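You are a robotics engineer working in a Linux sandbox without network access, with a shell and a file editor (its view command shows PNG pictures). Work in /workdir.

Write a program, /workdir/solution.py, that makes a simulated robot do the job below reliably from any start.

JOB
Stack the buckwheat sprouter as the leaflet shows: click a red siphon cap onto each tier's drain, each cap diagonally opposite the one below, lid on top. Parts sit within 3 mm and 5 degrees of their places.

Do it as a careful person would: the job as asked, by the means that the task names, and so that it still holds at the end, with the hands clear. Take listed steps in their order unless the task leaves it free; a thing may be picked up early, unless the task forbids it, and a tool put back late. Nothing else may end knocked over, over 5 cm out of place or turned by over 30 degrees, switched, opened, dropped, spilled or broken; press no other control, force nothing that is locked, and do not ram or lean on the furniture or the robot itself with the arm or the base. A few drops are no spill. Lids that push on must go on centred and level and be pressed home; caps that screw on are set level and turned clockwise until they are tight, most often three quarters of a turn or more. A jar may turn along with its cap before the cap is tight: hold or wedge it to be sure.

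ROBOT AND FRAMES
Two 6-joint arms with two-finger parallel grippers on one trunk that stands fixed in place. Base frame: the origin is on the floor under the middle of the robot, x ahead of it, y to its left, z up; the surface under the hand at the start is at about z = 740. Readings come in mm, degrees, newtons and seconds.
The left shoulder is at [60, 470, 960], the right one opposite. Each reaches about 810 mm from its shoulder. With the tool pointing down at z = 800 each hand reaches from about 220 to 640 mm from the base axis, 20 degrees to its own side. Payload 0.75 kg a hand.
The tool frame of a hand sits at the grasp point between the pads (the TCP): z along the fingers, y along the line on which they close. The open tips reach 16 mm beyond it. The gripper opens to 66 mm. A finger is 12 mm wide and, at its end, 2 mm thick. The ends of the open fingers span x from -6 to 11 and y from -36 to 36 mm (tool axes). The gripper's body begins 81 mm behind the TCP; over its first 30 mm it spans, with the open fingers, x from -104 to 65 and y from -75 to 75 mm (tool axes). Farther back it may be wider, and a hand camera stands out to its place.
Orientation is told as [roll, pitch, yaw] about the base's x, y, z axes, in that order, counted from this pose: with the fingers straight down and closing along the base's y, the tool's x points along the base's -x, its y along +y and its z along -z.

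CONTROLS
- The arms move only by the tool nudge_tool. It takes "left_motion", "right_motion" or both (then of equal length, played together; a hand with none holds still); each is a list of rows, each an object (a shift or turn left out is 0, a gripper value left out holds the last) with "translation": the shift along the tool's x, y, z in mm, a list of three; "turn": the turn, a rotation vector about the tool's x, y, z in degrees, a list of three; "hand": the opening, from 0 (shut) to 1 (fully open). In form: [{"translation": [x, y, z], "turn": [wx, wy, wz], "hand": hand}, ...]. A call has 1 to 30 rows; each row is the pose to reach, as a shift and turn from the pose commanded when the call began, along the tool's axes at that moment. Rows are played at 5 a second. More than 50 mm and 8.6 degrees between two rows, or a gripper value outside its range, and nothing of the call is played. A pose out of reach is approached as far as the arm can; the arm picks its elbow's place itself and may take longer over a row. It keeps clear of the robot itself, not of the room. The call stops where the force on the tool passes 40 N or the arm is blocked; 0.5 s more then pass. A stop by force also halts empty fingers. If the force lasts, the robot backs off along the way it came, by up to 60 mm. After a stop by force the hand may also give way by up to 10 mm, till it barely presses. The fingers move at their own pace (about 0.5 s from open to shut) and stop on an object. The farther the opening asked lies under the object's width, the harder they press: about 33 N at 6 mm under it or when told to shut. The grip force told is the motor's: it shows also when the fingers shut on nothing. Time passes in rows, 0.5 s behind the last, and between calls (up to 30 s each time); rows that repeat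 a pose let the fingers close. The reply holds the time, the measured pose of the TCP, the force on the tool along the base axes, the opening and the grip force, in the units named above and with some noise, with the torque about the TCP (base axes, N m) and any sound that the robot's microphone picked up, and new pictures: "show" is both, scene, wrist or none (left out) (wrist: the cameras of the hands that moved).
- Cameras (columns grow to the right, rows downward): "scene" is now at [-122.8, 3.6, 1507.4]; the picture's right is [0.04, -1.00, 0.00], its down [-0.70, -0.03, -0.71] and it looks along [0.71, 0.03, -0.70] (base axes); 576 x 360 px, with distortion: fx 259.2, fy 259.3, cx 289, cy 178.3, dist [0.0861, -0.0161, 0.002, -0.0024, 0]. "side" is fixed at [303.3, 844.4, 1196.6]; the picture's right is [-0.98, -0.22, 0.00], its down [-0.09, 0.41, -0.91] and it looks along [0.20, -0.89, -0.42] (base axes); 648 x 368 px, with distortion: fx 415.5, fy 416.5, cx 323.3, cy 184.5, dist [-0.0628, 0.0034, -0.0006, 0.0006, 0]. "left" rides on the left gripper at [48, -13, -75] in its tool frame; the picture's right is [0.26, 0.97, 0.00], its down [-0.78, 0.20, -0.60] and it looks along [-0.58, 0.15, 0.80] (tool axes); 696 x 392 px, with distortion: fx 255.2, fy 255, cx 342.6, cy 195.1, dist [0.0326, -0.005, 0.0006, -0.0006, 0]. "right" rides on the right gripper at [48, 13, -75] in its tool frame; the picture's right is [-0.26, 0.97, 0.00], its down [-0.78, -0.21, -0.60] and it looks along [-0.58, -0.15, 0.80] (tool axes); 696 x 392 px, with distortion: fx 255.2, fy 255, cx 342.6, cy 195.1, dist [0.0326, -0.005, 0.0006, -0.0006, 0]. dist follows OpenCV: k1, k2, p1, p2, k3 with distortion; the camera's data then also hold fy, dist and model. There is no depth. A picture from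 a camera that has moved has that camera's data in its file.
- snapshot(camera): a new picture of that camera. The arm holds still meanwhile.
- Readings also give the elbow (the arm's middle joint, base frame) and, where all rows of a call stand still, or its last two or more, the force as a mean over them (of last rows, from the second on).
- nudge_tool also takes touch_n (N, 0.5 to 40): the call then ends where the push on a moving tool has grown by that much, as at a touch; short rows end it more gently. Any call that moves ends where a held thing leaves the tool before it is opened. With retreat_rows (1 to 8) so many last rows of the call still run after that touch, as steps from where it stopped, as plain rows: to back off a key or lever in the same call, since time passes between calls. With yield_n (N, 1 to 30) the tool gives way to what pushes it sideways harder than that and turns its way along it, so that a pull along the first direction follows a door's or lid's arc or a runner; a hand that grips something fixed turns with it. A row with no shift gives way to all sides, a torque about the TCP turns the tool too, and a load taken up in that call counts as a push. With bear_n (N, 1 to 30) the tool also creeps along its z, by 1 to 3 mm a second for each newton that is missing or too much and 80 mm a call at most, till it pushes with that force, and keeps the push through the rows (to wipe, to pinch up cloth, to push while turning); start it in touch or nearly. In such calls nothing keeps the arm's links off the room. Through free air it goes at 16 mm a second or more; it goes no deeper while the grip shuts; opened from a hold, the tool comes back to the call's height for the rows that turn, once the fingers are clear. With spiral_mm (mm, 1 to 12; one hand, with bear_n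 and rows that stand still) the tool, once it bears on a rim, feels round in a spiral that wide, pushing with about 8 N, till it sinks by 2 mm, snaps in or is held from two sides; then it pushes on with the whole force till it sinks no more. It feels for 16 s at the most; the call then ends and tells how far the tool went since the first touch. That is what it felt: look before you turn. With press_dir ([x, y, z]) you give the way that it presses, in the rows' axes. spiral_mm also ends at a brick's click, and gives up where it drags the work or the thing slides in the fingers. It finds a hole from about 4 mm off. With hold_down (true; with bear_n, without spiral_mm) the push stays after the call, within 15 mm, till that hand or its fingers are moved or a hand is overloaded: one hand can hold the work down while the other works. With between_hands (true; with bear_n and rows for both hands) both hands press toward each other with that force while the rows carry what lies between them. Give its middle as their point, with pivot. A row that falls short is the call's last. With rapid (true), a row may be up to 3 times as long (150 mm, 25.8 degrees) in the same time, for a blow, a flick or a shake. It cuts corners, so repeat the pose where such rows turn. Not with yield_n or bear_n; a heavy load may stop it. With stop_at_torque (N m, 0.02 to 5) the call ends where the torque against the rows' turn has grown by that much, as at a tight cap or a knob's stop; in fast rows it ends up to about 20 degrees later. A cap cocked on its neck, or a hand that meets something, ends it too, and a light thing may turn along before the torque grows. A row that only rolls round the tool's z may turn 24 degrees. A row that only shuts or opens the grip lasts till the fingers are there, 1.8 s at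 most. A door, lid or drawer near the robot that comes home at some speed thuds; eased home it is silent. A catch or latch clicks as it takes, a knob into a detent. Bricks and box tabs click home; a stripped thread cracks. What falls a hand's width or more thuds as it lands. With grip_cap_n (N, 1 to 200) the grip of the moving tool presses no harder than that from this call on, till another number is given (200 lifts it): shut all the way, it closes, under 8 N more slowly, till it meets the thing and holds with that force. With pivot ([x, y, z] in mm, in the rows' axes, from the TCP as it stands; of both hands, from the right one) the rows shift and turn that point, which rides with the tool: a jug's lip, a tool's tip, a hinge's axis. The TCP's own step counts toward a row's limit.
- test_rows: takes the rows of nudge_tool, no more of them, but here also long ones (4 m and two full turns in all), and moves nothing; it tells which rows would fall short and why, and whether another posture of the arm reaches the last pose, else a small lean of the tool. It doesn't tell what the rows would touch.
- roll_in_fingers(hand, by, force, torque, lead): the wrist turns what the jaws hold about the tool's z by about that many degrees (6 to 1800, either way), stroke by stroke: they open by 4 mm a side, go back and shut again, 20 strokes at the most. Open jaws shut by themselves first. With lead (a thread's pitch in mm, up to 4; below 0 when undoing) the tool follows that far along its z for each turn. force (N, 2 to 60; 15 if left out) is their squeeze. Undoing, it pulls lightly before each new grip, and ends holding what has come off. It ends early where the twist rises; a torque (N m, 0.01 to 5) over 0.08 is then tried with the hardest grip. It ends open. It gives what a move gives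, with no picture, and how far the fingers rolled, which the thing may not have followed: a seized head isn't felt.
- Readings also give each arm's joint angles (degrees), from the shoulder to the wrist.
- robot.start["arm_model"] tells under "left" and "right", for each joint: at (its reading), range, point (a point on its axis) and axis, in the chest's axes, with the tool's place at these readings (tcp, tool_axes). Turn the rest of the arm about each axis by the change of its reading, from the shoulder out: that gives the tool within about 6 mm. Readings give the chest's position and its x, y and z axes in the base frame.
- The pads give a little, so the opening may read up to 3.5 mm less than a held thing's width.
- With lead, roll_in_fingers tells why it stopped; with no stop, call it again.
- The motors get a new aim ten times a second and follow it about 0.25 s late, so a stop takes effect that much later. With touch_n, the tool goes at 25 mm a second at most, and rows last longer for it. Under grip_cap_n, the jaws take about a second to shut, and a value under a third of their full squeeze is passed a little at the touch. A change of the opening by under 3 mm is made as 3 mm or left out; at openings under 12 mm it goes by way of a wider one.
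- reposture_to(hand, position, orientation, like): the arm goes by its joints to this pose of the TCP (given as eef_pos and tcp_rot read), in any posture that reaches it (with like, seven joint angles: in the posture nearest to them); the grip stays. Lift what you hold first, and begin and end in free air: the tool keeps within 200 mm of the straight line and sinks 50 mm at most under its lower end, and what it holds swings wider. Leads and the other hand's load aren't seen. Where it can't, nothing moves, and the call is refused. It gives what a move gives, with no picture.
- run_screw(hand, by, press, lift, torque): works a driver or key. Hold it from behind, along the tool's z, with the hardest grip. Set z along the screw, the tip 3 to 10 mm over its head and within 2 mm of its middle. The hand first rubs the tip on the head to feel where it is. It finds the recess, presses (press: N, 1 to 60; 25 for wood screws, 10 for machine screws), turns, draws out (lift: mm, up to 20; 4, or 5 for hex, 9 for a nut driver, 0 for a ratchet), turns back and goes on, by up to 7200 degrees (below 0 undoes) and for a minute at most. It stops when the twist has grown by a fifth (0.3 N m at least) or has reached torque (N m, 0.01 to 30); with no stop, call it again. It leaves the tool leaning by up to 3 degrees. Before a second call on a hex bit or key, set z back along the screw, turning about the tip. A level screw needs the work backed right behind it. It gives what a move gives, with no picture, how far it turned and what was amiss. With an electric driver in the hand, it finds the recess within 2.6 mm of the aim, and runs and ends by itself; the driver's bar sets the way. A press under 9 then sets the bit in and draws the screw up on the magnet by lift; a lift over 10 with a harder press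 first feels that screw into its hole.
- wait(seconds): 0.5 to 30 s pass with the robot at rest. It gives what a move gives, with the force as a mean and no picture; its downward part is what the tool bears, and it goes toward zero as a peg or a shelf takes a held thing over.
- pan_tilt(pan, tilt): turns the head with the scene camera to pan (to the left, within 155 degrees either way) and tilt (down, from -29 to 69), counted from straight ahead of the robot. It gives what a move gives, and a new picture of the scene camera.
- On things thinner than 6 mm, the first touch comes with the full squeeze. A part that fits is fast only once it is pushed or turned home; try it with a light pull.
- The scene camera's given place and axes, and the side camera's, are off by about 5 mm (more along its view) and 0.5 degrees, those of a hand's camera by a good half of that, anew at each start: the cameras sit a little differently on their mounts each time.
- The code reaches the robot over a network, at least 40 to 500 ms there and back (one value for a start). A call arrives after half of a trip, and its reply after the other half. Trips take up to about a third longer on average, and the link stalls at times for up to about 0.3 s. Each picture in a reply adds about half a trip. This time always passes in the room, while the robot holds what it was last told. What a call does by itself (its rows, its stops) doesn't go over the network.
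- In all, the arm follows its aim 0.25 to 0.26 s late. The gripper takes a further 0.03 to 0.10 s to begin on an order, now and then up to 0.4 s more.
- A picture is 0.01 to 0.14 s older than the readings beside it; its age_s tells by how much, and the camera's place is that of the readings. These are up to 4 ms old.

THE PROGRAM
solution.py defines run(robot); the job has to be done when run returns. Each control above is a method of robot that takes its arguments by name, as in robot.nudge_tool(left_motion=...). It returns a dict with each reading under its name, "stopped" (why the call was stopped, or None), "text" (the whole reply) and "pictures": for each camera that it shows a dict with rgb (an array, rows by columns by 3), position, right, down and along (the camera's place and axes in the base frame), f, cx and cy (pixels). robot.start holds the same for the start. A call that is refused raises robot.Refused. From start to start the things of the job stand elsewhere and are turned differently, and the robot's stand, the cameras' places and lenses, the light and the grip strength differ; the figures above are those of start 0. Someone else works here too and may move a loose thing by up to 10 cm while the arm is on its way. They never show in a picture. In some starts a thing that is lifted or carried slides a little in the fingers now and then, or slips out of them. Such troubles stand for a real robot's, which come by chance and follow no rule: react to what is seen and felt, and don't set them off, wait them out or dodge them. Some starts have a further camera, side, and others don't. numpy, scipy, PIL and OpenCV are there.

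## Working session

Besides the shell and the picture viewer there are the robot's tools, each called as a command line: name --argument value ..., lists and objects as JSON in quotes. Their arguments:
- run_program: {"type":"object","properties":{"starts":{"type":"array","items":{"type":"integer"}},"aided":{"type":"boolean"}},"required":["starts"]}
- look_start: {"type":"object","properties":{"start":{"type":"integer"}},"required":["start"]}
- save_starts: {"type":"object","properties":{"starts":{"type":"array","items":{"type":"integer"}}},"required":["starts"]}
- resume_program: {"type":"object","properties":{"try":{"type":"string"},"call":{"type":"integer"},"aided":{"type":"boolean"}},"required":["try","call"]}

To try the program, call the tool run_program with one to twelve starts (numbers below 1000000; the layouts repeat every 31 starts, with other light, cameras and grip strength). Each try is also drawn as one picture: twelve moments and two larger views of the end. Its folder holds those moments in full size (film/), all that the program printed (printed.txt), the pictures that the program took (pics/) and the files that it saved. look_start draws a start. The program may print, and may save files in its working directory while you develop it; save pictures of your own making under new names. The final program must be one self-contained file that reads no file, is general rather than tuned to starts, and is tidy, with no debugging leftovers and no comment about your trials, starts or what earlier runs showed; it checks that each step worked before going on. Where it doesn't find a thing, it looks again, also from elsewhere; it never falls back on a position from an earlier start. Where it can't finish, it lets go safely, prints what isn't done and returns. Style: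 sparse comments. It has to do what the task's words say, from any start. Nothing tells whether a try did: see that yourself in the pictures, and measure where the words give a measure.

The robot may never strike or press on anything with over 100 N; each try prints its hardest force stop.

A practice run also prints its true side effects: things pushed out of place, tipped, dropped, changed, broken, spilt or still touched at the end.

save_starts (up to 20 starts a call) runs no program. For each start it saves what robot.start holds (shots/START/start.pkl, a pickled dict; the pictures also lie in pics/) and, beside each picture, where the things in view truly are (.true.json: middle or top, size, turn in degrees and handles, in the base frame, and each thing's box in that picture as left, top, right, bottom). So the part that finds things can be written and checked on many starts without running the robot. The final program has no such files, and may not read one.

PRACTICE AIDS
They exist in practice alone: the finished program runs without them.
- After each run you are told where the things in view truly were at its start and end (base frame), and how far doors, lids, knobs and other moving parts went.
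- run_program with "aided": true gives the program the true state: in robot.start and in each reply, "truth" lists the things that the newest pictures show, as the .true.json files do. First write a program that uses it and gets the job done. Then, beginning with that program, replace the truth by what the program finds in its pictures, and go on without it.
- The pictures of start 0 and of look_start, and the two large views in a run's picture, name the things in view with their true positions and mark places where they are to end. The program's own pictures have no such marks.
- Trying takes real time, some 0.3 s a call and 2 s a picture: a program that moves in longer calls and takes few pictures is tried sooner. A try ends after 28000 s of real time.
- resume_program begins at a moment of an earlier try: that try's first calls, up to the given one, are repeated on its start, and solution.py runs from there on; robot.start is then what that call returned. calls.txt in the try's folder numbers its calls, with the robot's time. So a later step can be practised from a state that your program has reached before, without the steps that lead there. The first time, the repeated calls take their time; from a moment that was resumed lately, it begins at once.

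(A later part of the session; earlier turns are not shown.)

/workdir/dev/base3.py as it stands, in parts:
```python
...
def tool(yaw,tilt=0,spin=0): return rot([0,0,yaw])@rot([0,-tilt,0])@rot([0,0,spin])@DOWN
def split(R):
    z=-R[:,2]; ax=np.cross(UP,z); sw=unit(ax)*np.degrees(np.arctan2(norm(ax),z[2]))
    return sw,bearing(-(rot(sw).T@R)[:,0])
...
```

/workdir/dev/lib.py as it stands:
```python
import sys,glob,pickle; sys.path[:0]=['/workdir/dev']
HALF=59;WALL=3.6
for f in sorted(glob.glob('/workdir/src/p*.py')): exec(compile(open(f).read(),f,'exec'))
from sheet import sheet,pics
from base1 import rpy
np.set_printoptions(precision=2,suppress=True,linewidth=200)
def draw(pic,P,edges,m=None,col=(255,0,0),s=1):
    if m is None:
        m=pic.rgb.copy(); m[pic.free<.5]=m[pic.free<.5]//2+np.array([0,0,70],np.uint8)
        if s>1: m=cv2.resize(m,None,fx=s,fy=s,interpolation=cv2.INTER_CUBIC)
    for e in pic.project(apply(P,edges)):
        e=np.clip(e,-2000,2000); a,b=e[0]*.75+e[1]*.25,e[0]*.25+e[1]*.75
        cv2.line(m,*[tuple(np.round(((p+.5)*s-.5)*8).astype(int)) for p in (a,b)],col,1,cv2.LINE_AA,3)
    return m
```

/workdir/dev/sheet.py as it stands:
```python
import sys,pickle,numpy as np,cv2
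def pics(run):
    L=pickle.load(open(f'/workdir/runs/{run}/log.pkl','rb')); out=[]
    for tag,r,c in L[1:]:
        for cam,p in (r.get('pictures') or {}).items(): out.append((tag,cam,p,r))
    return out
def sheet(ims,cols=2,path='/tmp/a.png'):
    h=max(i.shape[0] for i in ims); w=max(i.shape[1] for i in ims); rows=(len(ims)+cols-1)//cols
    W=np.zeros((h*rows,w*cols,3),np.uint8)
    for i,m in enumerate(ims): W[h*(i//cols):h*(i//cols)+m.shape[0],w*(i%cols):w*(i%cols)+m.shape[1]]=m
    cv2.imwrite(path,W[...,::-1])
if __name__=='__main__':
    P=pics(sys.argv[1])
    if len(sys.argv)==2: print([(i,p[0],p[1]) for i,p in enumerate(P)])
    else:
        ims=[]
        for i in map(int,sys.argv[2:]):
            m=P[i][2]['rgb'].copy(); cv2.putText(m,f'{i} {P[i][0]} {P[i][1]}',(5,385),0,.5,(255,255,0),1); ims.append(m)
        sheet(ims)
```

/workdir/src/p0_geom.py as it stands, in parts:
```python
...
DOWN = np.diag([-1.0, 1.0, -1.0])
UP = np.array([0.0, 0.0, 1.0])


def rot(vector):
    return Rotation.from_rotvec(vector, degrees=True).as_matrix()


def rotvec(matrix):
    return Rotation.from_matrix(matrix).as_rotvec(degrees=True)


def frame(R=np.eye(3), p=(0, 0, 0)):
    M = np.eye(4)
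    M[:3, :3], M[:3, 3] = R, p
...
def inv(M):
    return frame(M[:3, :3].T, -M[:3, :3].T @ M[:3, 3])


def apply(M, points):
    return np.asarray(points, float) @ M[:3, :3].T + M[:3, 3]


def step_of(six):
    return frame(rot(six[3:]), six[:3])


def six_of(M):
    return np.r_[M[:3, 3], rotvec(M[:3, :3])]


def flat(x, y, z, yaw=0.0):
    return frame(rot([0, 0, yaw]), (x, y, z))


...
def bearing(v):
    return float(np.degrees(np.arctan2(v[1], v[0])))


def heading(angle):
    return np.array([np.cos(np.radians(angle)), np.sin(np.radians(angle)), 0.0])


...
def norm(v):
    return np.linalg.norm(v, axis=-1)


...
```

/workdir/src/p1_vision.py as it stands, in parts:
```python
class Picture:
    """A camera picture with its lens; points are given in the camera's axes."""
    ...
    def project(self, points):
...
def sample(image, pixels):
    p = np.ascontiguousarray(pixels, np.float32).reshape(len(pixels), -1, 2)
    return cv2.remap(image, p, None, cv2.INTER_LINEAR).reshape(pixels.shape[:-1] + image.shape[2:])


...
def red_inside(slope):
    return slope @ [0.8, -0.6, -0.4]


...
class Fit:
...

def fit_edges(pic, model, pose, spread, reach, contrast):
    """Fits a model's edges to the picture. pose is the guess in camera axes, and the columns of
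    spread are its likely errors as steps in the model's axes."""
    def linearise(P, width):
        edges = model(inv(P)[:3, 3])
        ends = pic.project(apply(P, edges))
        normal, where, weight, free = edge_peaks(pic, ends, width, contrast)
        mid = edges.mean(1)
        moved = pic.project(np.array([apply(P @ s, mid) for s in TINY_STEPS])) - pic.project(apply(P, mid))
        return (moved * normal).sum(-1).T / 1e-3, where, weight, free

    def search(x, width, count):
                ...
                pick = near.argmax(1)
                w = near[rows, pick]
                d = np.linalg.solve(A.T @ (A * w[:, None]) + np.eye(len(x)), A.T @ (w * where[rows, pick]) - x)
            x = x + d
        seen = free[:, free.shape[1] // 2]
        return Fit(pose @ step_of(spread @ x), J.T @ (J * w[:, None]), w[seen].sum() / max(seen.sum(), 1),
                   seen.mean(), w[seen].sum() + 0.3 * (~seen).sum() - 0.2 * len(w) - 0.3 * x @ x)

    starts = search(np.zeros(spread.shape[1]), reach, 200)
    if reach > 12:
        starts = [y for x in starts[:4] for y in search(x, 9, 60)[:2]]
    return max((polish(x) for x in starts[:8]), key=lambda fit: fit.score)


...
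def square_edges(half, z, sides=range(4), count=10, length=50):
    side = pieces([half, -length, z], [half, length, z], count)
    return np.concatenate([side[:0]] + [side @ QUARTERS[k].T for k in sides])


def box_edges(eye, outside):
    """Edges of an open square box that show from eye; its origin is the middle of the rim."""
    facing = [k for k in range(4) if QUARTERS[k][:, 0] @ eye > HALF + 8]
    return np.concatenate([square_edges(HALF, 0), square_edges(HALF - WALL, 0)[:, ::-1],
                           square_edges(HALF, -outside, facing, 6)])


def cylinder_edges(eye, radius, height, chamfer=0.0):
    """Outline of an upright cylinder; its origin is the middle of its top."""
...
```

run_program --starts '[1,3,4,15,18,19,21,25]' --aided true

```text
start 1: the program ran to its end; ended at 6 s after 3 calls; force stops 0; side effects: none; picture: runs/009_start1/film.png
truly, at the start (base frame, mm): sprouting tier middle [466.0, 230.0, 763.0], turned -6.0 degrees; sprouting tier middle [613.0, 239.0, 763.0], turned -96.0 degrees; sprouting tier middle [614.0, -256.0, 763.0], turned 180.0 degrees; sprouter lid middle [469.0, -245.0, 760.0], turned -90.0 degrees; sprouter drip basin middle [528.0, -13.0, 758.0], turned -135.0 degrees; siphon cap middle [451.0, 363.0, 753.0], turned -96.0 degrees; siphon cap middle [505.0, 357.0, 753.0], turned -96.0 degrees; siphon cap middle [469.0, -360.0, 753.0], turned -90.0 degrees; sprouter parts tray middle [541.0, 267.0, 745.0], turned -96.0 degrees; sprouter fittings tray middle [539.0, -286.0, 745.0], turned -90.0 degrees
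truly, at the end (base frame, mm): sprouting tier middle [466.0, 230.0, 763.0], turned -6.0 degrees; sprouting tier middle [613.0, 239.0, 763.0], turned -96.0 degrees; sprouting tier middle [614.0, -256.0, 763.0], turned 180.0 degrees; sprouter lid middle [469.0, -245.0, 760.0], turned -90.0 degrees; sprouter drip basin middle [528.0, -13.0, 758.0], turned -135.0 degrees; siphon cap middle [451.0, 363.0, 753.0], turned -96.0 degrees; siphon cap middle [505.0, 357.0, 753.0], turned -96.0 degrees; siphon cap middle [469.0, -360.0, 753.0], turned -90.0 degrees; brown gift box lid flap middle [315.0, -639.0, 741.0], turned to 0.0 degrees (shut 90.0, open 0.0); brown gift box left lid wing middle [215.0, -732.0, 741.0], turned to 0.0 degrees (shut 90.0, open 0.0); brown gift box lid middle [315.0, -735.0, 741.0], turned to 0.0 degrees (shut 90.0, open 0.0); brown gift box right lid wing middle [416.0, -732.0, 741.0], turned to 0.0 degrees (shut 90.0, open 0.0); brown gift box back wall middle [315.0, -836.0, 741.0], turned to -0.0 degrees (shut 90.0, open 0.0); brown gift box left back ear middle [205.0, -836.0, 741.0], turned to 0.0 degrees (shut 90.0, open 0.0); granola bar middle [510.0, -770.0, 748.0], turned -87.0 degrees; brown gift box right back ear middle [426.0, -836.0, 741.0], turned to 0.0 degrees (shut 90.0, open 0.0)
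truly, parts that move: brown gift box lid flap turns from 90 (shut) to 0 (open) degrees: 0 at the start, 0 to 0 on the way, 0 at the end; brown gift box left lid wing turns from 90 (shut) to 0 (open) degrees: 0 at the start, 0 to 0 on the way, 0 at the end; brown gift box lid turns from 90 (shut) to 0 (open) degrees: 0 at the start, 0 to 0 on the way, 0 at the end; brown gift box right lid wing turns from 90 (shut) to 0 (open) degrees: 0 at the start, 0 to 0 on the way, 0 at the end; brown gift box back wall turns from 90 (shut) to 0 (open) degrees: -0 at the start, -0 to -0 on the way, -0 at the end; brown gift box left back ear turns from 90 (shut) to 0 (open) degrees: 0 at the start, 0 to 0 on the way, 0 at the end; brown gift box right back ear turns from 90 (shut) to 0 (open) degrees: 0 at the start, 0 to 0 on the way, 0 at the end

start 3: the program ran to its end; ended at 6 s after 3 calls; force stops 0; side effects: none; picture: runs/009_start3/film.png
truly, at the start (base frame, mm): sprouting tier middle [470.0, 188.0, 763.0], turned -6.0 degrees; sprouting tier middle [617.0, 198.0, 763.0], turned -96.0 degrees; sprouting tier middle [587.0, -380.0, 763.0], turned -178.0 degrees; sprouter lid middle [441.0, -375.0, 760.0], turned -88.0 degrees; sprouter drip basin middle [486.0, -64.0, 758.0], turned 49.0 degrees; siphon cap middle [454.0, 321.0, 753.0], turned -96.0 degrees; siphon cap middle [509.0, 315.0, 753.0], turned -96.0 degrees; siphon cap middle [445.0, -490.0, 753.0], turned -88.0 degrees; sprouter parts tray middle [545.0, 226.0, 745.0], turned -96.0 degrees; sprouter fittings tray middle [513.0, -413.0, 745.0], turned -88.0 degrees
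truly, at the end (base frame, mm): sprouting tier middle [470.0, 188.0, 763.0], turned -6.0 degrees; sprouting tier middle [617.0, 198.0, 763.0], turned -96.0 degrees; sprouting tier middle [587.0, -380.0, 763.0], turned -178.0 degrees; sprouter lid middle [441.0, -375.0, 760.0], turned -88.0 degrees; sprouter drip basin middle [486.0, -64.0, 758.0], turned 49.0 degrees; siphon cap middle [454.0, 321.0, 753.0], turned -96.0 degrees; siphon cap middle [509.0, 315.0, 753.0], turned -96.0 degrees; siphon cap middle [445.0, -490.0, 753.0], turned -88.0 degrees; brown gift box lid flap middle [315.0, -689.0, 741.0], turned to 0.0 degrees (shut 90.0, open 0.0); sprouter fittings tray middle [513.0, -413.0, 745.0], turned -88.0 degrees; brown gift box left lid wing middle [215.0, -782.0, 741.0], turned to 0.0 degrees (shut 90.0, open 0.0); brown gift box lid middle [315.0, -785.0, 741.0], turned to 0.0 degrees (shut 90.0, open 0.0); brown gift box right lid wing middle [415.0, -782.0, 741.0], turned to 0.0 degrees (shut 90.0, open 0.0); brown gift box back wall middle [315.0, -886.0, 741.0], turned to -0.0 degrees (shut 90.0, open 0.0); brown gift box left back ear middle [205.0, -886.0, 741.0], turned to 0.0 degrees (shut 90.0, open 0.0)
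truly, parts that move: brown gift box lid flap turns from 90 (shut) to 0 (open) degrees: 0 at the start, 0 to 0 on the way, 0 at the end; brown gift box left lid wing turns from 90 (shut) to 0 (open) degrees: 0 at the start, 0 to 0 on the way, 0 at the end; brown gift box lid turns from 90 (shut) to 0 (open) degrees: 0 at the start, 0 to 0 on the way, 0 at the end; brown gift box right lid wing turns from 90 (shut) to 0 (open) degrees: 0 at the start, 0 to 0 on the way, 0 at the end; brown gift box back wall turns from 90 (shut) to 0 (open) degrees: -0 at the start, -0 to -0 on the way, -0 at the end; brown gift box left back ear turns from 90 (shut) to 0 (open) degrees: 0 at the start, 0 to 0 on the way, 0 at the end

start 4: the program ran to its end; ended at 6 s after 3 calls; force stops 0; side effects: none; picture: runs/009_start4/film.png
truly, at the start (base frame, mm): sprouting tier middle [485.0, 190.0, 763.0], turned 0.0 degrees; sprouting tier middle [630.0, 215.0, 763.0], turned -90.0 degrees; sprouting tier middle [593.0, -291.0, 763.0], turned -165.0 degrees; sprouter lid middle [450.0, -320.0, 760.0], turned -75.0 degrees; sprouter drip basin middle [514.0, -48.0, 758.0], turned 5.0 degrees; siphon cap middle [455.0, 320.0, 753.0], turned -90.0 degrees; siphon cap middle [510.0, 320.0, 753.0], turned -90.0 degrees; siphon cap middle [481.0, -431.0, 753.0], turned -75.0 degrees; sprouter parts tray middle [555.0, 235.0, 745.0], turned -90.0 degrees
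truly, at the end (base frame, mm): sprouting tier middle [485.0, 190.0, 763.0], turned 0.0 degrees; sprouting tier middle [630.0, 215.0, 763.0], turned -90.0 degrees; sprouting tier middle [593.0, -291.0, 763.0], turned -165.0 degrees; sprouter lid middle [450.0, -320.0, 760.0], turned -75.0 degrees; sprouter drip basin middle [514.0, -48.0, 758.0], turned 5.0 degrees; siphon cap middle [455.0, 320.0, 753.0], turned -90.0 degrees; siphon cap middle [510.0, 320.0, 753.0], turned -90.0 degrees; siphon cap middle [481.0, -431.0, 753.0], turned -75.0 degrees; brown gift box lid flap middle [315.0, -689.0, 741.0], turned to 0.0 degrees (shut 90.0, open 0.0); brown gift box left lid wing middle [215.0, -782.0, 741.0], turned to 0.0 degrees (shut 90.0, open 0.0); brown gift box lid middle [315.0, -785.0, 741.0], turned to 0.0 degrees (shut 90.0, open 0.0); brown gift box right lid wing middle [415.0, -782.0, 741.0], turned to 0.0 degrees (shut 90.0, open 0.0); sprouter fittings tray middle [528.0, -340.0, 745.0], turned -75.0 degrees; brown gift box back wall middle [315.0, -886.0, 741.0], turned to -0.0 degrees (shut 90.0, open 0.0); brown gift box left back ear middle [205.0, -886.0, 741.0], turned to 0.0 degrees (shut 90.0, open 0.0)
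truly, parts that move: brown gift box lid flap turns from 90 (shut) to 0 (open) degrees: 0 at the start, 0 to 0 on the way, 0 at the end; brown gift box left lid wing turns from 90 (shut) to 0 (open) degrees: 0 at the start, 0 to 0 on the way, 0 at the end; brown gift box lid turns from 90 (shut) to 0 (open) degrees: 0 at the start, 0 to 0 on the way, 0 at the end; brown gift box right lid wing turns from 90 (shut) to 0 (open) degrees: 0 at the start, 0 to 0 on the way, 0 at the end; brown gift box back wall turns from 90 (shut) to 0 (open) degrees: -0 at the start, -0 to -0 on the way, -0 at the end; brown gift box left back ear turns from 90 (shut) to 0 (open) degrees: 0 at the start, 0 to 0 on the way, 0 at the end

start 15: the program ran to its end; ended at 6 s after 3 calls; force stops 0; side effects: none; picture: runs/009_start15/film.png
truly, at the start (base frame, mm): sprouting tier middle [467.0, 171.0, 763.0], turned -8.0 degrees; sprouting tier middle [614.0, 176.0, 763.0], turned -98.0 degrees; sprouting tier middle [586.0, -353.0, 763.0], turned -167.0 degrees; sprouter lid middle [442.0, -375.0, 760.0], turned -77.0 degrees; sprouter drip basin middle [546.0, -47.0, 758.0], turned 110.0 degrees; siphon cap middle [454.0, 304.0, 753.0], turned -98.0 degrees; siphon cap middle [509.0, 297.0, 753.0], turned -98.0 degrees; siphon cap middle [467.0, -487.0, 753.0], turned -77.0 degrees; sprouter parts tray middle [542.0, 206.0, 745.0], turned -98.0 degrees; sprouter fittings tray middle [519.0, -399.0, 745.0], turned -77.0 degrees
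truly, at the end (base frame, mm): sprouting tier middle [467.0, 171.0, 763.0], turned -8.0 degrees; sprouting tier middle [614.0, 176.0, 763.0], turned -98.0 degrees; sprouting tier middle [586.0, -353.0, 763.0], turned -167.0 degrees; sprouter lid middle [442.0, -375.0, 760.0], turned -77.0 degrees; sprouter drip basin middle [546.0, -47.0, 758.0], turned 110.0 degrees; siphon cap middle [454.0, 304.0, 753.0], turned -98.0 degrees; siphon cap middle [509.0, 297.0, 753.0], turned -98.0 degrees; siphon cap middle [467.0, -487.0, 753.0], turned -77.0 degrees; brown gift box lid flap middle [315.0, -689.0, 741.0], turned to 0.0 degrees (shut 90.0, open 0.0); brown gift box left lid wing middle [215.0, -782.0, 741.0], turned to 0.0 degrees (shut 90.0, open 0.0); brown gift box lid middle [315.0, -785.0, 741.0], turned to 0.0 degrees (shut 90.0, open 0.0); sprouter fittings tray middle [519.0, -399.0, 745.0], turned -77.0 degrees; brown gift box right lid wing middle [415.0, -782.0, 741.0], turned to 0.0 degrees (shut 90.0, open 0.0); brown gift box back wall middle [315.0, -886.0, 741.0], turned to -0.0 degrees (shut 90.0, open 0.0); brown gift box left back ear middle [205.0, -886.0, 741.0], turned to 0.0 degrees (shut 90.0, open 0.0)
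truly, parts that move: brown gift box lid flap turns from 90 (shut) to 0 (open) degrees: 0 at the start, 0 to 0 on the way, 0 at the end; brown gift box left lid wing turns from 90 (shut) to 0 (open) degrees: 0 at the start, 0 to 0 on the way, 0 at the end; brown gift box lid turns from 90 (shut) to 0 (open) degrees: 0 at the start, 0 to 0 on the way, 0 at the end; brown gift box right lid wing turns from 90 (shut) to 0 (open) degrees: 0 at the start, 0 to 0 on the way, 0 at the end; brown gift box back wall turns from 90 (shut) to 0 (open) degrees: -0 at the start, -0 to -0 on the way, -0 at the end; brown gift box left back ear turns from 90 (shut) to 0 (open) degrees: 0 at the start, 0 to 0 on the way, 0 at the end

start 18: the program ran to its end; ended at 6 s after 3 calls; force stops 0; side effects: none; picture: runs/009_start18/film.png
truly, at the start (base frame, mm): sprouting tier middle [485.0, 290.0, 763.0], turned 0.0 degrees; sprouting tier middle [630.0, 315.0, 763.0], turned -90.0 degrees; sprouting tier middle [602.0, -210.0, 763.0], turned 172.0 degrees; sprouter lid middle [460.0, -179.0, 760.0], turned -98.0 degrees; sprouter drip basin middle [594.0, 83.0, 758.0], turned -10.0 degrees; siphon cap middle [455.0, 420.0, 753.0], turned -90.0 degrees; siphon cap middle [510.0, 420.0, 753.0], turned -90.0 degrees; siphon cap middle [444.0, -293.0, 753.0], turned -98.0 degrees; sprouter parts tray middle [555.0, 335.0, 745.0], turned -90.0 degrees; sprouter fittings tray middle [524.0, -229.0, 745.0], turned -98.0 degrees
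truly, at the end (base frame, mm): sprouting tier middle [485.0, 290.0, 763.0], turned 0.0 degrees; sprouting tier middle [630.0, 315.0, 763.0], turned -90.0 degrees; sprouting tier middle [602.0, -210.0, 763.0], turned 172.0 degrees; sprouter lid middle [460.0, -179.0, 760.0], turned -98.0 degrees; sprouter drip basin middle [594.0, 83.0, 758.0], turned -10.0 degrees; siphon cap middle [455.0, 420.0, 753.0], turned -90.0 degrees; siphon cap middle [510.0, 420.0, 753.0], turned -90.0 degrees; siphon cap middle [444.0, -293.0, 753.0], turned -98.0 degrees; brown gift box lid flap middle [315.0, -589.0, 741.0], turned to 0.0 degrees (shut 90.0, open 0.0); brown gift box left lid wing middle [215.0, -682.0, 741.0], turned to 0.0 degrees (shut 90.0, open 0.0); brown gift box lid middle [315.0, -685.0, 741.0], turned to 0.0 degrees (shut 90.0, open 0.0); brown gift box right lid wing middle [416.0, -682.0, 741.0], turned to 0.0 degrees (shut 90.0, open 0.0); brown gift box back wall middle [315.0, -786.0, 741.0], turned to -0.0 degrees (shut 90.0, open 0.0); brown gift box left back ear middle [205.0, -786.0, 741.0], turned to 0.0 degrees (shut 90.0, open 0.0); granola bar middle [510.0, -720.0, 748.0], turned -87.0 degrees; brown gift box right back ear middle [426.0, -786.0, 741.0], turned to 0.0 degrees (shut 90.0, open 0.0)
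truly, parts that move: brown gift box lid flap turns from 90 (shut) to 0 (open) degrees: 0 at the start, 0 to 0 on the way, 0 at the end; brown gift box left lid wing turns from 90 (shut) to 0 (open) degrees: 0 at the start, 0 to 0 on the way, 0 at the end; brown gift box lid turns from 90 (shut) to 0 (open) degrees: 0 at the start, 0 to 0 on the way, 0 at the end; brown gift box right lid wing turns from 90 (shut) to 0 (open) degrees: 0 at the start, 0 to 0 on the way, 0 at the end; brown gift box right back ear turns from 90 (shut) to 0 (open) degrees: 0 at the start, 0 to 0 on the way, 0 at the end; brown gift box back wall turns from 90 (shut) to 0 (open) degrees: -0 at the start, -0 to -0 on the way, -0 at the end; brown gift box left back ear turns from 90 (shut) to 0 (open) degrees: 0 at the start, 0 to 0 on the way, 0 at the end

start 19: the program ran to its end; ended at 5 s after 3 calls; force stops 0; side effects: none; picture: runs/009_start19/film.png
truly, at the start (base frame, mm): sprouting tier middle [485.0, 340.0, 763.0], turned 0.0 degrees; sprouting tier middle [630.0, 365.0, 763.0], turned -90.0 degrees; sprouting tier middle [598.0, -260.0, 763.0], turned 166.0 degrees; sprouter lid middle [460.0, -216.0, 760.0], turned -104.0 degrees; sprouter drip basin middle [591.0, 63.0, 758.0], turned 136.0 degrees; siphon cap middle [455.0, 470.0, 753.0], turned -90.0 degrees; siphon cap middle [510.0, 470.0, 753.0], turned -90.0 degrees; siphon cap middle [432.0, -328.0, 753.0], turned -104.0 degrees; sprouter parts tray middle [555.0, 385.0, 745.0], turned -90.0 degrees; sprouter fittings tray middle [518.0, -272.0, 745.0], turned -104.0 degrees
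truly, at the end (base frame, mm): sprouting tier middle [485.0, 340.0, 763.0], turned 0.0 degrees; sprouting tier middle [630.0, 365.0, 763.0], turned -90.0 degrees; sprouting tier middle [598.0, -260.0, 763.0], turned 166.0 degrees; sprouter lid middle [460.0, -216.0, 760.0], turned -104.0 degrees; sprouter drip basin middle [591.0, 63.0, 758.0], turned 136.0 degrees; siphon cap middle [455.0, 470.0, 753.0], turned -90.0 degrees; siphon cap middle [510.0, 470.0, 753.0], turned -90.0 degrees; siphon cap middle [432.0, -328.0, 753.0], turned -104.0 degrees; brown gift box lid flap middle [315.0, -539.0, 741.0], turned to 0.0 degrees (shut 90.0, open 0.0); brown gift box lid middle [315.0, -635.0, 741.0], turned to 0.0 degrees (shut 90.0, open 0.0); brown gift box left lid wing middle [215.0, -632.0, 741.0], turned to 0.0 degrees (shut 90.0, open 0.0); brown gift box right lid wing middle [415.0, -632.0, 741.0], turned to 0.0 degrees (shut 90.0, open 0.0); brown gift box back wall middle [315.0, -736.0, 741.0], turned to -0.0 degrees (shut 90.0, open 0.0); brown gift box left back ear middle [205.0, -736.0, 741.0], turned to 0.0 degrees (shut 90.0, open 0.0); brown gift box right back ear middle [425.0, -736.0, 741.0], turned to 0.0 degrees (shut 90.0, open 0.0); granola bar middle [510.0, -670.0, 748.0], turned -87.0 degrees
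truly, parts that move: brown gift box lid flap turns from 90 (shut) to 0 (open) degrees: 0 at the start, 0 to 0 on the way, 0 at the end; brown gift box lid turns from 90 (shut) to 0 (open) degrees: 0 at the start, 0 to 0 on the way, 0 at the end; brown gift box left lid wing turns from 90 (shut) to 0 (open) degrees: 0 at the start, 0 to 0 on the way, 0 at the end; brown gift box right lid wing turns from 90 (shut) to 0 (open) degrees: 0 at the start, 0 to 0 on the way, 0 at the end; brown gift box back wall turns from 90 (shut) to 0 (open) degrees: -0 at the start, -0 to -0 on the way, -0 at the end; brown gift box left back ear turns from 90 (shut) to 0 (open) degrees: 0 at the start, 0 to 0 on the way, 0 at the end; brown gift box right back ear turns from 90 (shut) to 0 (open) degrees: 0 at the start, 0 to 0 on the way, 0 at the end

start 21: the program ran to its end; ended at 5 s after 3 calls; force stops 0; side effects: none; picture: runs/009_start21/film.png
truly, at the start (base frame, mm): sprouting tier middle [430.0, 302.0, 763.0], turned -25.0 degrees; sprouting tier middle [573.0, 265.0, 763.0], turned -115.0 degrees; sprouting tier middle [580.0, -221.0, 763.0], turned -176.0 degrees; sprouter lid middle [435.0, -223.0, 760.0], turned -86.0 degrees; sprouter drip basin middle [542.0, 14.0, 758.0], turned 178.0 degrees; siphon cap middle [457.0, 433.0, 753.0], turned -115.0 degrees; siphon cap middle [507.0, 410.0, 753.0], turned -115.0 degrees; siphon cap middle [444.0, -337.0, 753.0], turned -86.0 degrees; sprouter parts tray middle [513.0, 314.0, 745.0], turned -115.0 degrees; sprouter fittings tray middle [508.0, -257.0, 745.0], turned -86.0 degrees
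truly, at the end (base frame, mm): sprouting tier middle [430.0, 302.0, 763.0], turned -25.0 degrees; sprouting tier middle [573.0, 265.0, 763.0], turned -115.0 degrees; sprouting tier middle [580.0, -221.0, 763.0], turned -176.0 degrees; sprouter lid middle [435.0, -223.0, 760.0], turned -86.0 degrees; sprouter drip basin middle [542.0, 14.0, 758.0], turned 178.0 degrees; siphon cap middle [457.0, 433.0, 753.0], turned -115.0 degrees; siphon cap middle [507.0, 410.0, 753.0], turned -115.0 degrees; siphon cap middle [444.0, -337.0, 753.0], turned -86.0 degrees; brown gift box lid flap middle [315.0, -589.0, 741.0], turned to 0.0 degrees (shut 90.0, open 0.0); brown gift box left lid wing middle [215.0, -682.0, 741.0], turned to 0.0 degrees (shut 90.0, open 0.0); brown gift box lid middle [315.0, -685.0, 741.0], turned to 0.0 degrees (shut 90.0, open 0.0); brown gift box right lid wing middle [415.0, -682.0, 741.0], turned to 0.0 degrees (shut 90.0, open 0.0); brown gift box back wall middle [315.0, -786.0, 741.0], turned to -0.0 degrees (shut 90.0, open 0.0); brown gift box left back ear middle [205.0, -786.0, 741.0], turned to 0.0 degrees (shut 90.0, open 0.0); granola bar middle [510.0, -720.0, 748.0], turned -87.0 degrees; brown gift box right back ear middle [425.0, -786.0, 741.0], turned to 0.0 degrees (shut 90.0, open 0.0)
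truly, parts that move: brown gift box lid flap turns from 90 (shut) to 0 (open) degrees: 0 at the start, 0 to 0 on the way, 0 at the end; brown gift box lid turns from 90 (shut) to 0 (open) degrees: 0 at the start, 0 to 0 on the way, 0 at the end; brown gift box left lid wing turns from 90 (shut) to 0 (open) degrees: 0 at the start, 0 to 0 on the way, 0 at the end; brown gift box right lid wing turns from 90 (shut) to 0 (open) degrees: 0 at the start, 0 to 0 on the way, 0 at the end; brown gift box right back ear turns from 90 (shut) to 0 (open) degrees: 0 at the start, 0 to 0 on the way, 0 at the end; brown gift box back wall turns from 90 (shut) to 0 (open) degrees: -0 at the start, -0 to -0 on the way, -0 at the end; brown gift box left back ear turns from 90 (shut) to 0 (open) degrees: 0 at the start, 0 to 0 on the way, 0 at the end

start 25: the program ran to its end; ended at 6 s after 3 calls; force stops 0; side effects: none; picture: runs/009_start25/film.png
truly, at the start (base frame, mm): sprouting tier middle [473.0, 192.0, 763.0], turned -5.0 degrees; sprouting tier middle [619.0, 206.0, 763.0], turned -95.0 degrees; sprouting tier middle [600.0, -402.0, 763.0], turned 172.0 degrees; sprouter lid middle [458.0, -372.0, 760.0], turned -98.0 degrees; sprouter drip basin middle [582.0, -146.0, 758.0], turned -49.0 degrees; siphon cap middle [453.0, 324.0, 753.0], turned -95.0 degrees; siphon cap middle [508.0, 320.0, 753.0], turned -95.0 degrees; siphon cap middle [442.0, -486.0, 753.0], turned -98.0 degrees; sprouter parts tray middle [546.0, 232.0, 745.0], turned -95.0 degrees
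truly, at the end (base frame, mm): sprouting tier middle [473.0, 192.0, 763.0], turned -5.0 degrees; sprouting tier middle [619.0, 206.0, 763.0], turned -95.0 degrees; sprouting tier middle [600.0, -402.0, 763.0], turned 172.0 degrees; sprouter lid middle [458.0, -372.0, 760.0], turned -98.0 degrees; sprouter drip basin middle [582.0, -146.0, 758.0], turned -49.0 degrees; siphon cap middle [453.0, 324.0, 753.0], turned -95.0 degrees; siphon cap middle [508.0, 320.0, 753.0], turned -95.0 degrees; siphon cap middle [442.0, -486.0, 753.0], turned -98.0 degrees; brown gift box lid flap middle [315.0, -689.0, 741.0], turned to 0.0 degrees (shut 90.0, open 0.0); brown gift box left lid wing middle [215.0, -782.0, 741.0], turned to 0.0 degrees (shut 90.0, open 0.0); brown gift box lid middle [315.0, -785.0, 741.0], turned to 0.0 degrees (shut 90.0, open 0.0); sprouter fittings tray middle [522.0, -421.0, 745.0], turned -98.0 degrees; brown gift box right lid wing middle [415.0, -782.0, 741.0], turned to 0.0 degrees (shut 90.0, open 0.0); brown gift box back wall middle [315.0, -886.0, 741.0], turned to -0.0 degrees (shut 90.0, open 0.0); brown gift box left back ear middle [205.0, -886.0, 741.0], turned to 0.0 degrees (shut 90.0, open 0.0)
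truly, parts that move: brown gift box lid flap turns from 90 (shut) to 0 (open) degrees: 0 at the start, 0 to 0 on the way, 0 at the end; brown gift box left lid wing turns from 90 (shut) to 0 (open) degrees: 0 at the start, 0 to 0 on the way, 0 at the end; brown gift box lid turns from 90 (shut) to 0 (open) degrees: 0 at the start, 0 to 0 on the way, 0 at the end; brown gift box right lid wing turns from 90 (shut) to 0 (open) degrees: 0 at the start, 0 to 0 on the way, 0 at the end; brown gift box back wall turns from 90 (shut) to 0 (open) degrees: -0 at the start, -0 to -0 on the way, -0 at the end; brown gift box left back ear turns from 90 (shut) to 0 (open) degrees: 0 at the start, 0 to 0 on the way, 0 at the end
```

```bash
cd /workdir/dev; cat > sc.py <<'E'
from lib import *
S=[]
for d in sorted(glob.glob('/workdir/runs/009_*')):
    p,t,_=pickle.load(open(d+'/scene.pkl','rb')); S.append((d.split('_')[-1],p,t))
for r in ('007_start7','007_start11','007_start30','008_start0','008_start2','008_start14','008_start23'):
    P=pics(r)[0]; S.append((r[4:],P[2],P[3]['truth']))
pickle.dump(S,open('/workdir/dev/scenes.pkl','wb'))
ims=[]
for n,p,t in S[:8]:
    pic=Picture(p); X,Y=np.meshgrid(np.arange(760,190,-2.),np.arange(640,-640,-2.),indexing='ij')
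    ims.append(sample(pic.rgb,pic.project(apply(inv(pic.pose),np.stack([X,Y,0*X+760],-1)))))
sheet(ims,2)
E
python3 sc.py
```

```text
(no output)
```

View /tmp/a.png

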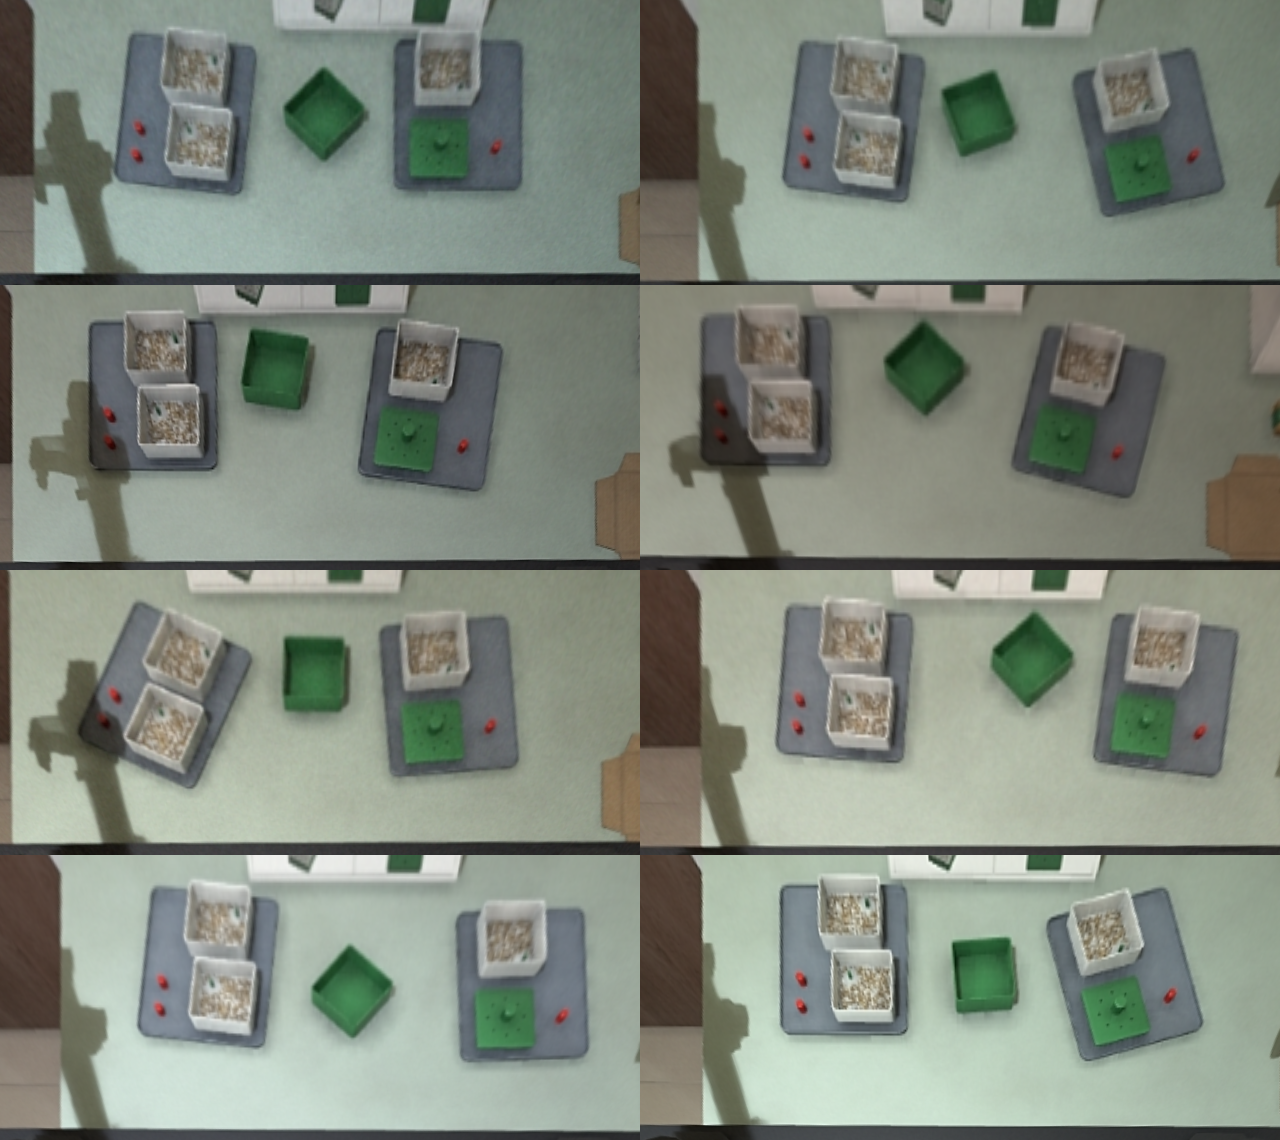

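```bash
cd /workdir; python3 - <<'E'
import re
s=open('src/p0_geom.py').read()
s=s.replace('''UP = np.array([0.0, 0.0, 1.0])
''','''UP = np.array([0.0, 0.0, 1.0])
TABLE = 740.0
TIP = np.array([3.4, 0.0, 15.7])

# A part's origin is the middle of its rim, plate or top.
HEIGHT = {"basin": 36.0, "tier": 38.0, "lid": 9.0, "cap": 19.0}
HALF, WALL, FOOT = 59.0, 3.6, 6.0
DRAIN = np.array([29.7, 29.7, -18.5])
DRAIN_RADIUS, DRAIN_HEIGHT = 3.4, 11.0
KNOB_RADIUS, KNOB_HEIGHT = 11.1, 24.0
CAP_RADIUS = 7.6
CAP_HOME = np.array([29.7, 29.7, -9.0])
''')
open('src/p0_geom.py','w').write(s)
s=open('src/p1_vision.py').read()
s=s.replace("[0.8, -0.6, -0.4]","[0.7, -0.7, -0.3]")
s=s.replace("def fit_edges(pic, model, pose, spread, reach, contrast):","def fit_edges(pic, model, pose, spread, contrast):")
s=s.replace('''    starts = search(np.zeros(spread.shape[1]), reach, 200)
''','''    J, _, _, free = linearise(pose, 3)
    reach = int(np.clip(3 * norm(J @ spread)[free.any(1)].max(initial=0), 7, 70))
    starts = search(np.zeros(spread.shape[1]), reach, 200)
''')
open('src/p1_vision.py','w').write(s)
E
cat > src/p3_things.py <<'E'


class Unknown:
    """A pose, or six joint offsets, that the estimate keeps track of."""

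    value = None

    def stepped(self, six):
        return self.value + six if self.value.ndim == 1 else self.value @ step_of(six)


class Part(Unknown):
    def __init__(self, kind):
        self.kind, self.height = kind, HEIGHT[kind]
        self.half = CAP_RADIUS if kind == "cap" else HALF
        self.contrast = {"tier": white_inside, "cap": red_inside}.get(kind, green_inside)
        self.holder = None

    def pose(self):
        return self.holder.tool() @ self.value if self.holder else self.value

    def edges(self, eye):
        if self.kind == "cap":
            return cylinder_edges(eye, CAP_RADIUS, self.height, 1.5)
        if self.kind == "lid":
            return square_edges(HALF, 0, count=16)
        return box_edges(eye, self.height - FOOT * (self.kind == "tier"))

    def hull(self):
        if self.kind == "cap":
            ring = CAP_RADIUS * np.array([heading(a) for a in range(0, 360, 30)])
        else:
            ring = square_edges(HALF, 0, count=6, length=HALF)[:, 0]
        return np.concatenate([ring, ring - self.height * UP])


class Estimate:
    """A Kalman filter over the arms' joint offsets, the cameras' mounts and the parts' poses."""

    def __init__(self):
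        self.members, self.cov = [], np.zeros((0, 0))

    def index(self, *members):
        return np.concatenate([6 * self.members.index(m) + np.arange(6) for m in members])

    def reset(self, member, value, sigma):
        if member not in self.members:
            self.members.append(member)
            self.cov = np.pad(self.cov, (0, 6))
        i, sigma = self.index(member), np.array(sigma, float)
        self.cov[i], self.cov[:, i] = 0, 0
        self.cov[np.ix_(i, i)] = sigma @ sigma.T if sigma.ndim == 2 else np.diag(sigma ** 2)
        member.value = value
        return member

    def loosen(self, member, sigma):
        i = self.index(member)
        self.cov[i, i] += np.square(sigma)

    def predict(self, relation, members, noise):
        """The pose that relation gives, its covariance, and its covariance with the state."""
        pose, columns = relation(), []
        for member in members:
            kept = member.value
            for six in 1e-3 * np.eye(6):
                member.value = member.stepped(six)
                columns.append(six_of(inv(pose) @ relation()) / 1e-3)
                member.value = kept
        i = self.index(*members)
        cross = self.cov[:, i] @ columns
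        return pose, cross[i].T @ columns + np.diag(np.square(noise)), cross

    def correct(self, prediction, fit):
        pose, before, cross = prediction
        gain = cross @ np.linalg.inv(before)
        after = np.linalg.inv(np.linalg.inv(before) + fit.info)
        self.cov -= gain @ (before - after) @ gain.T
        self.cov = (self.cov + self.cov.T) / 2
        for member, six in zip(self.members, (gain @ six_of(inv(pose) @ fit.pose)).reshape(-1, 6)):
            member.value = member.stepped(six)


def blobs(mask, places, least, most):
    count, labels, stats, _ = cv2.connectedComponentsWithStats(mask.astype(np.uint8))
    return [places[labels == i].mean(0) for i in range(1, count) if least <= stats[i, cv2.CC_STAT_AREA] <= most]


def spot_parts(pic):
    """Kinds and rough poses of the parts that lie on the table in an overview picture."""
    x, y = np.meshgrid(np.arange(210, 716, 2.0), np.arange(-620, 620, 2.0), indexing="ij")
    places = np.stack([x, y], -1)
    top = np.log(sample(pic.smooth, pic.project(apply(inv(pic.pose), np.stack([x, y, 0 * x + TABLE + 14], -1)))) + 8)
    red, green, blue = np.moveaxis(top - np.median(top, (0, 1)), -1, 0)

    def blur(image, sigma):
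        return cv2.GaussianBlur(image, (0, 0), sigma)

    def fitted(kind, place):
        part = Part(kind)
        guesses = [inv(pic.pose) @ flat(*place, TABLE + 2 + part.height, yaw) for yaw in (0, 30, 60)]
        fits = [fit_edges(pic, part.edges, g, np.diag([10, 10, 2, 0.5, 0.5, 12]), part.contrast) for g in guesses]
        fit = max(fits, key=lambda f: f.score)
        pose = pic.pose @ fit.pose
        return fit.support, kind, flat(*pose[:2, 3], TABLE + 2 + part.height, bearing(pose[:3, 0]))

    grain = blur(np.abs(blue - blur(blue, 2.5)), 6)
    return locals()
E
cd dev; cat > sc2.py <<'E'
from lib import *
S=pickle.load(open('scenes.pkl','rb')); ims=[]
for n,p,t in [S[3],S[7]]:
    L=spot_parts(Picture(p)); globals().update(L)
    for f in ((red-green)*250+128,blur(red-green,4)*800,blur(red-blue,4)*600,grain*2500): ims.append(cv2.applyColorMap(np.clip(f,0,255).astype(np.uint8)[::-1,::-1],cv2.COLORMAP_JET)[...,::-1])
sheet(ims,2)
E
python3 sc2.py
```

```text
(no output)
```

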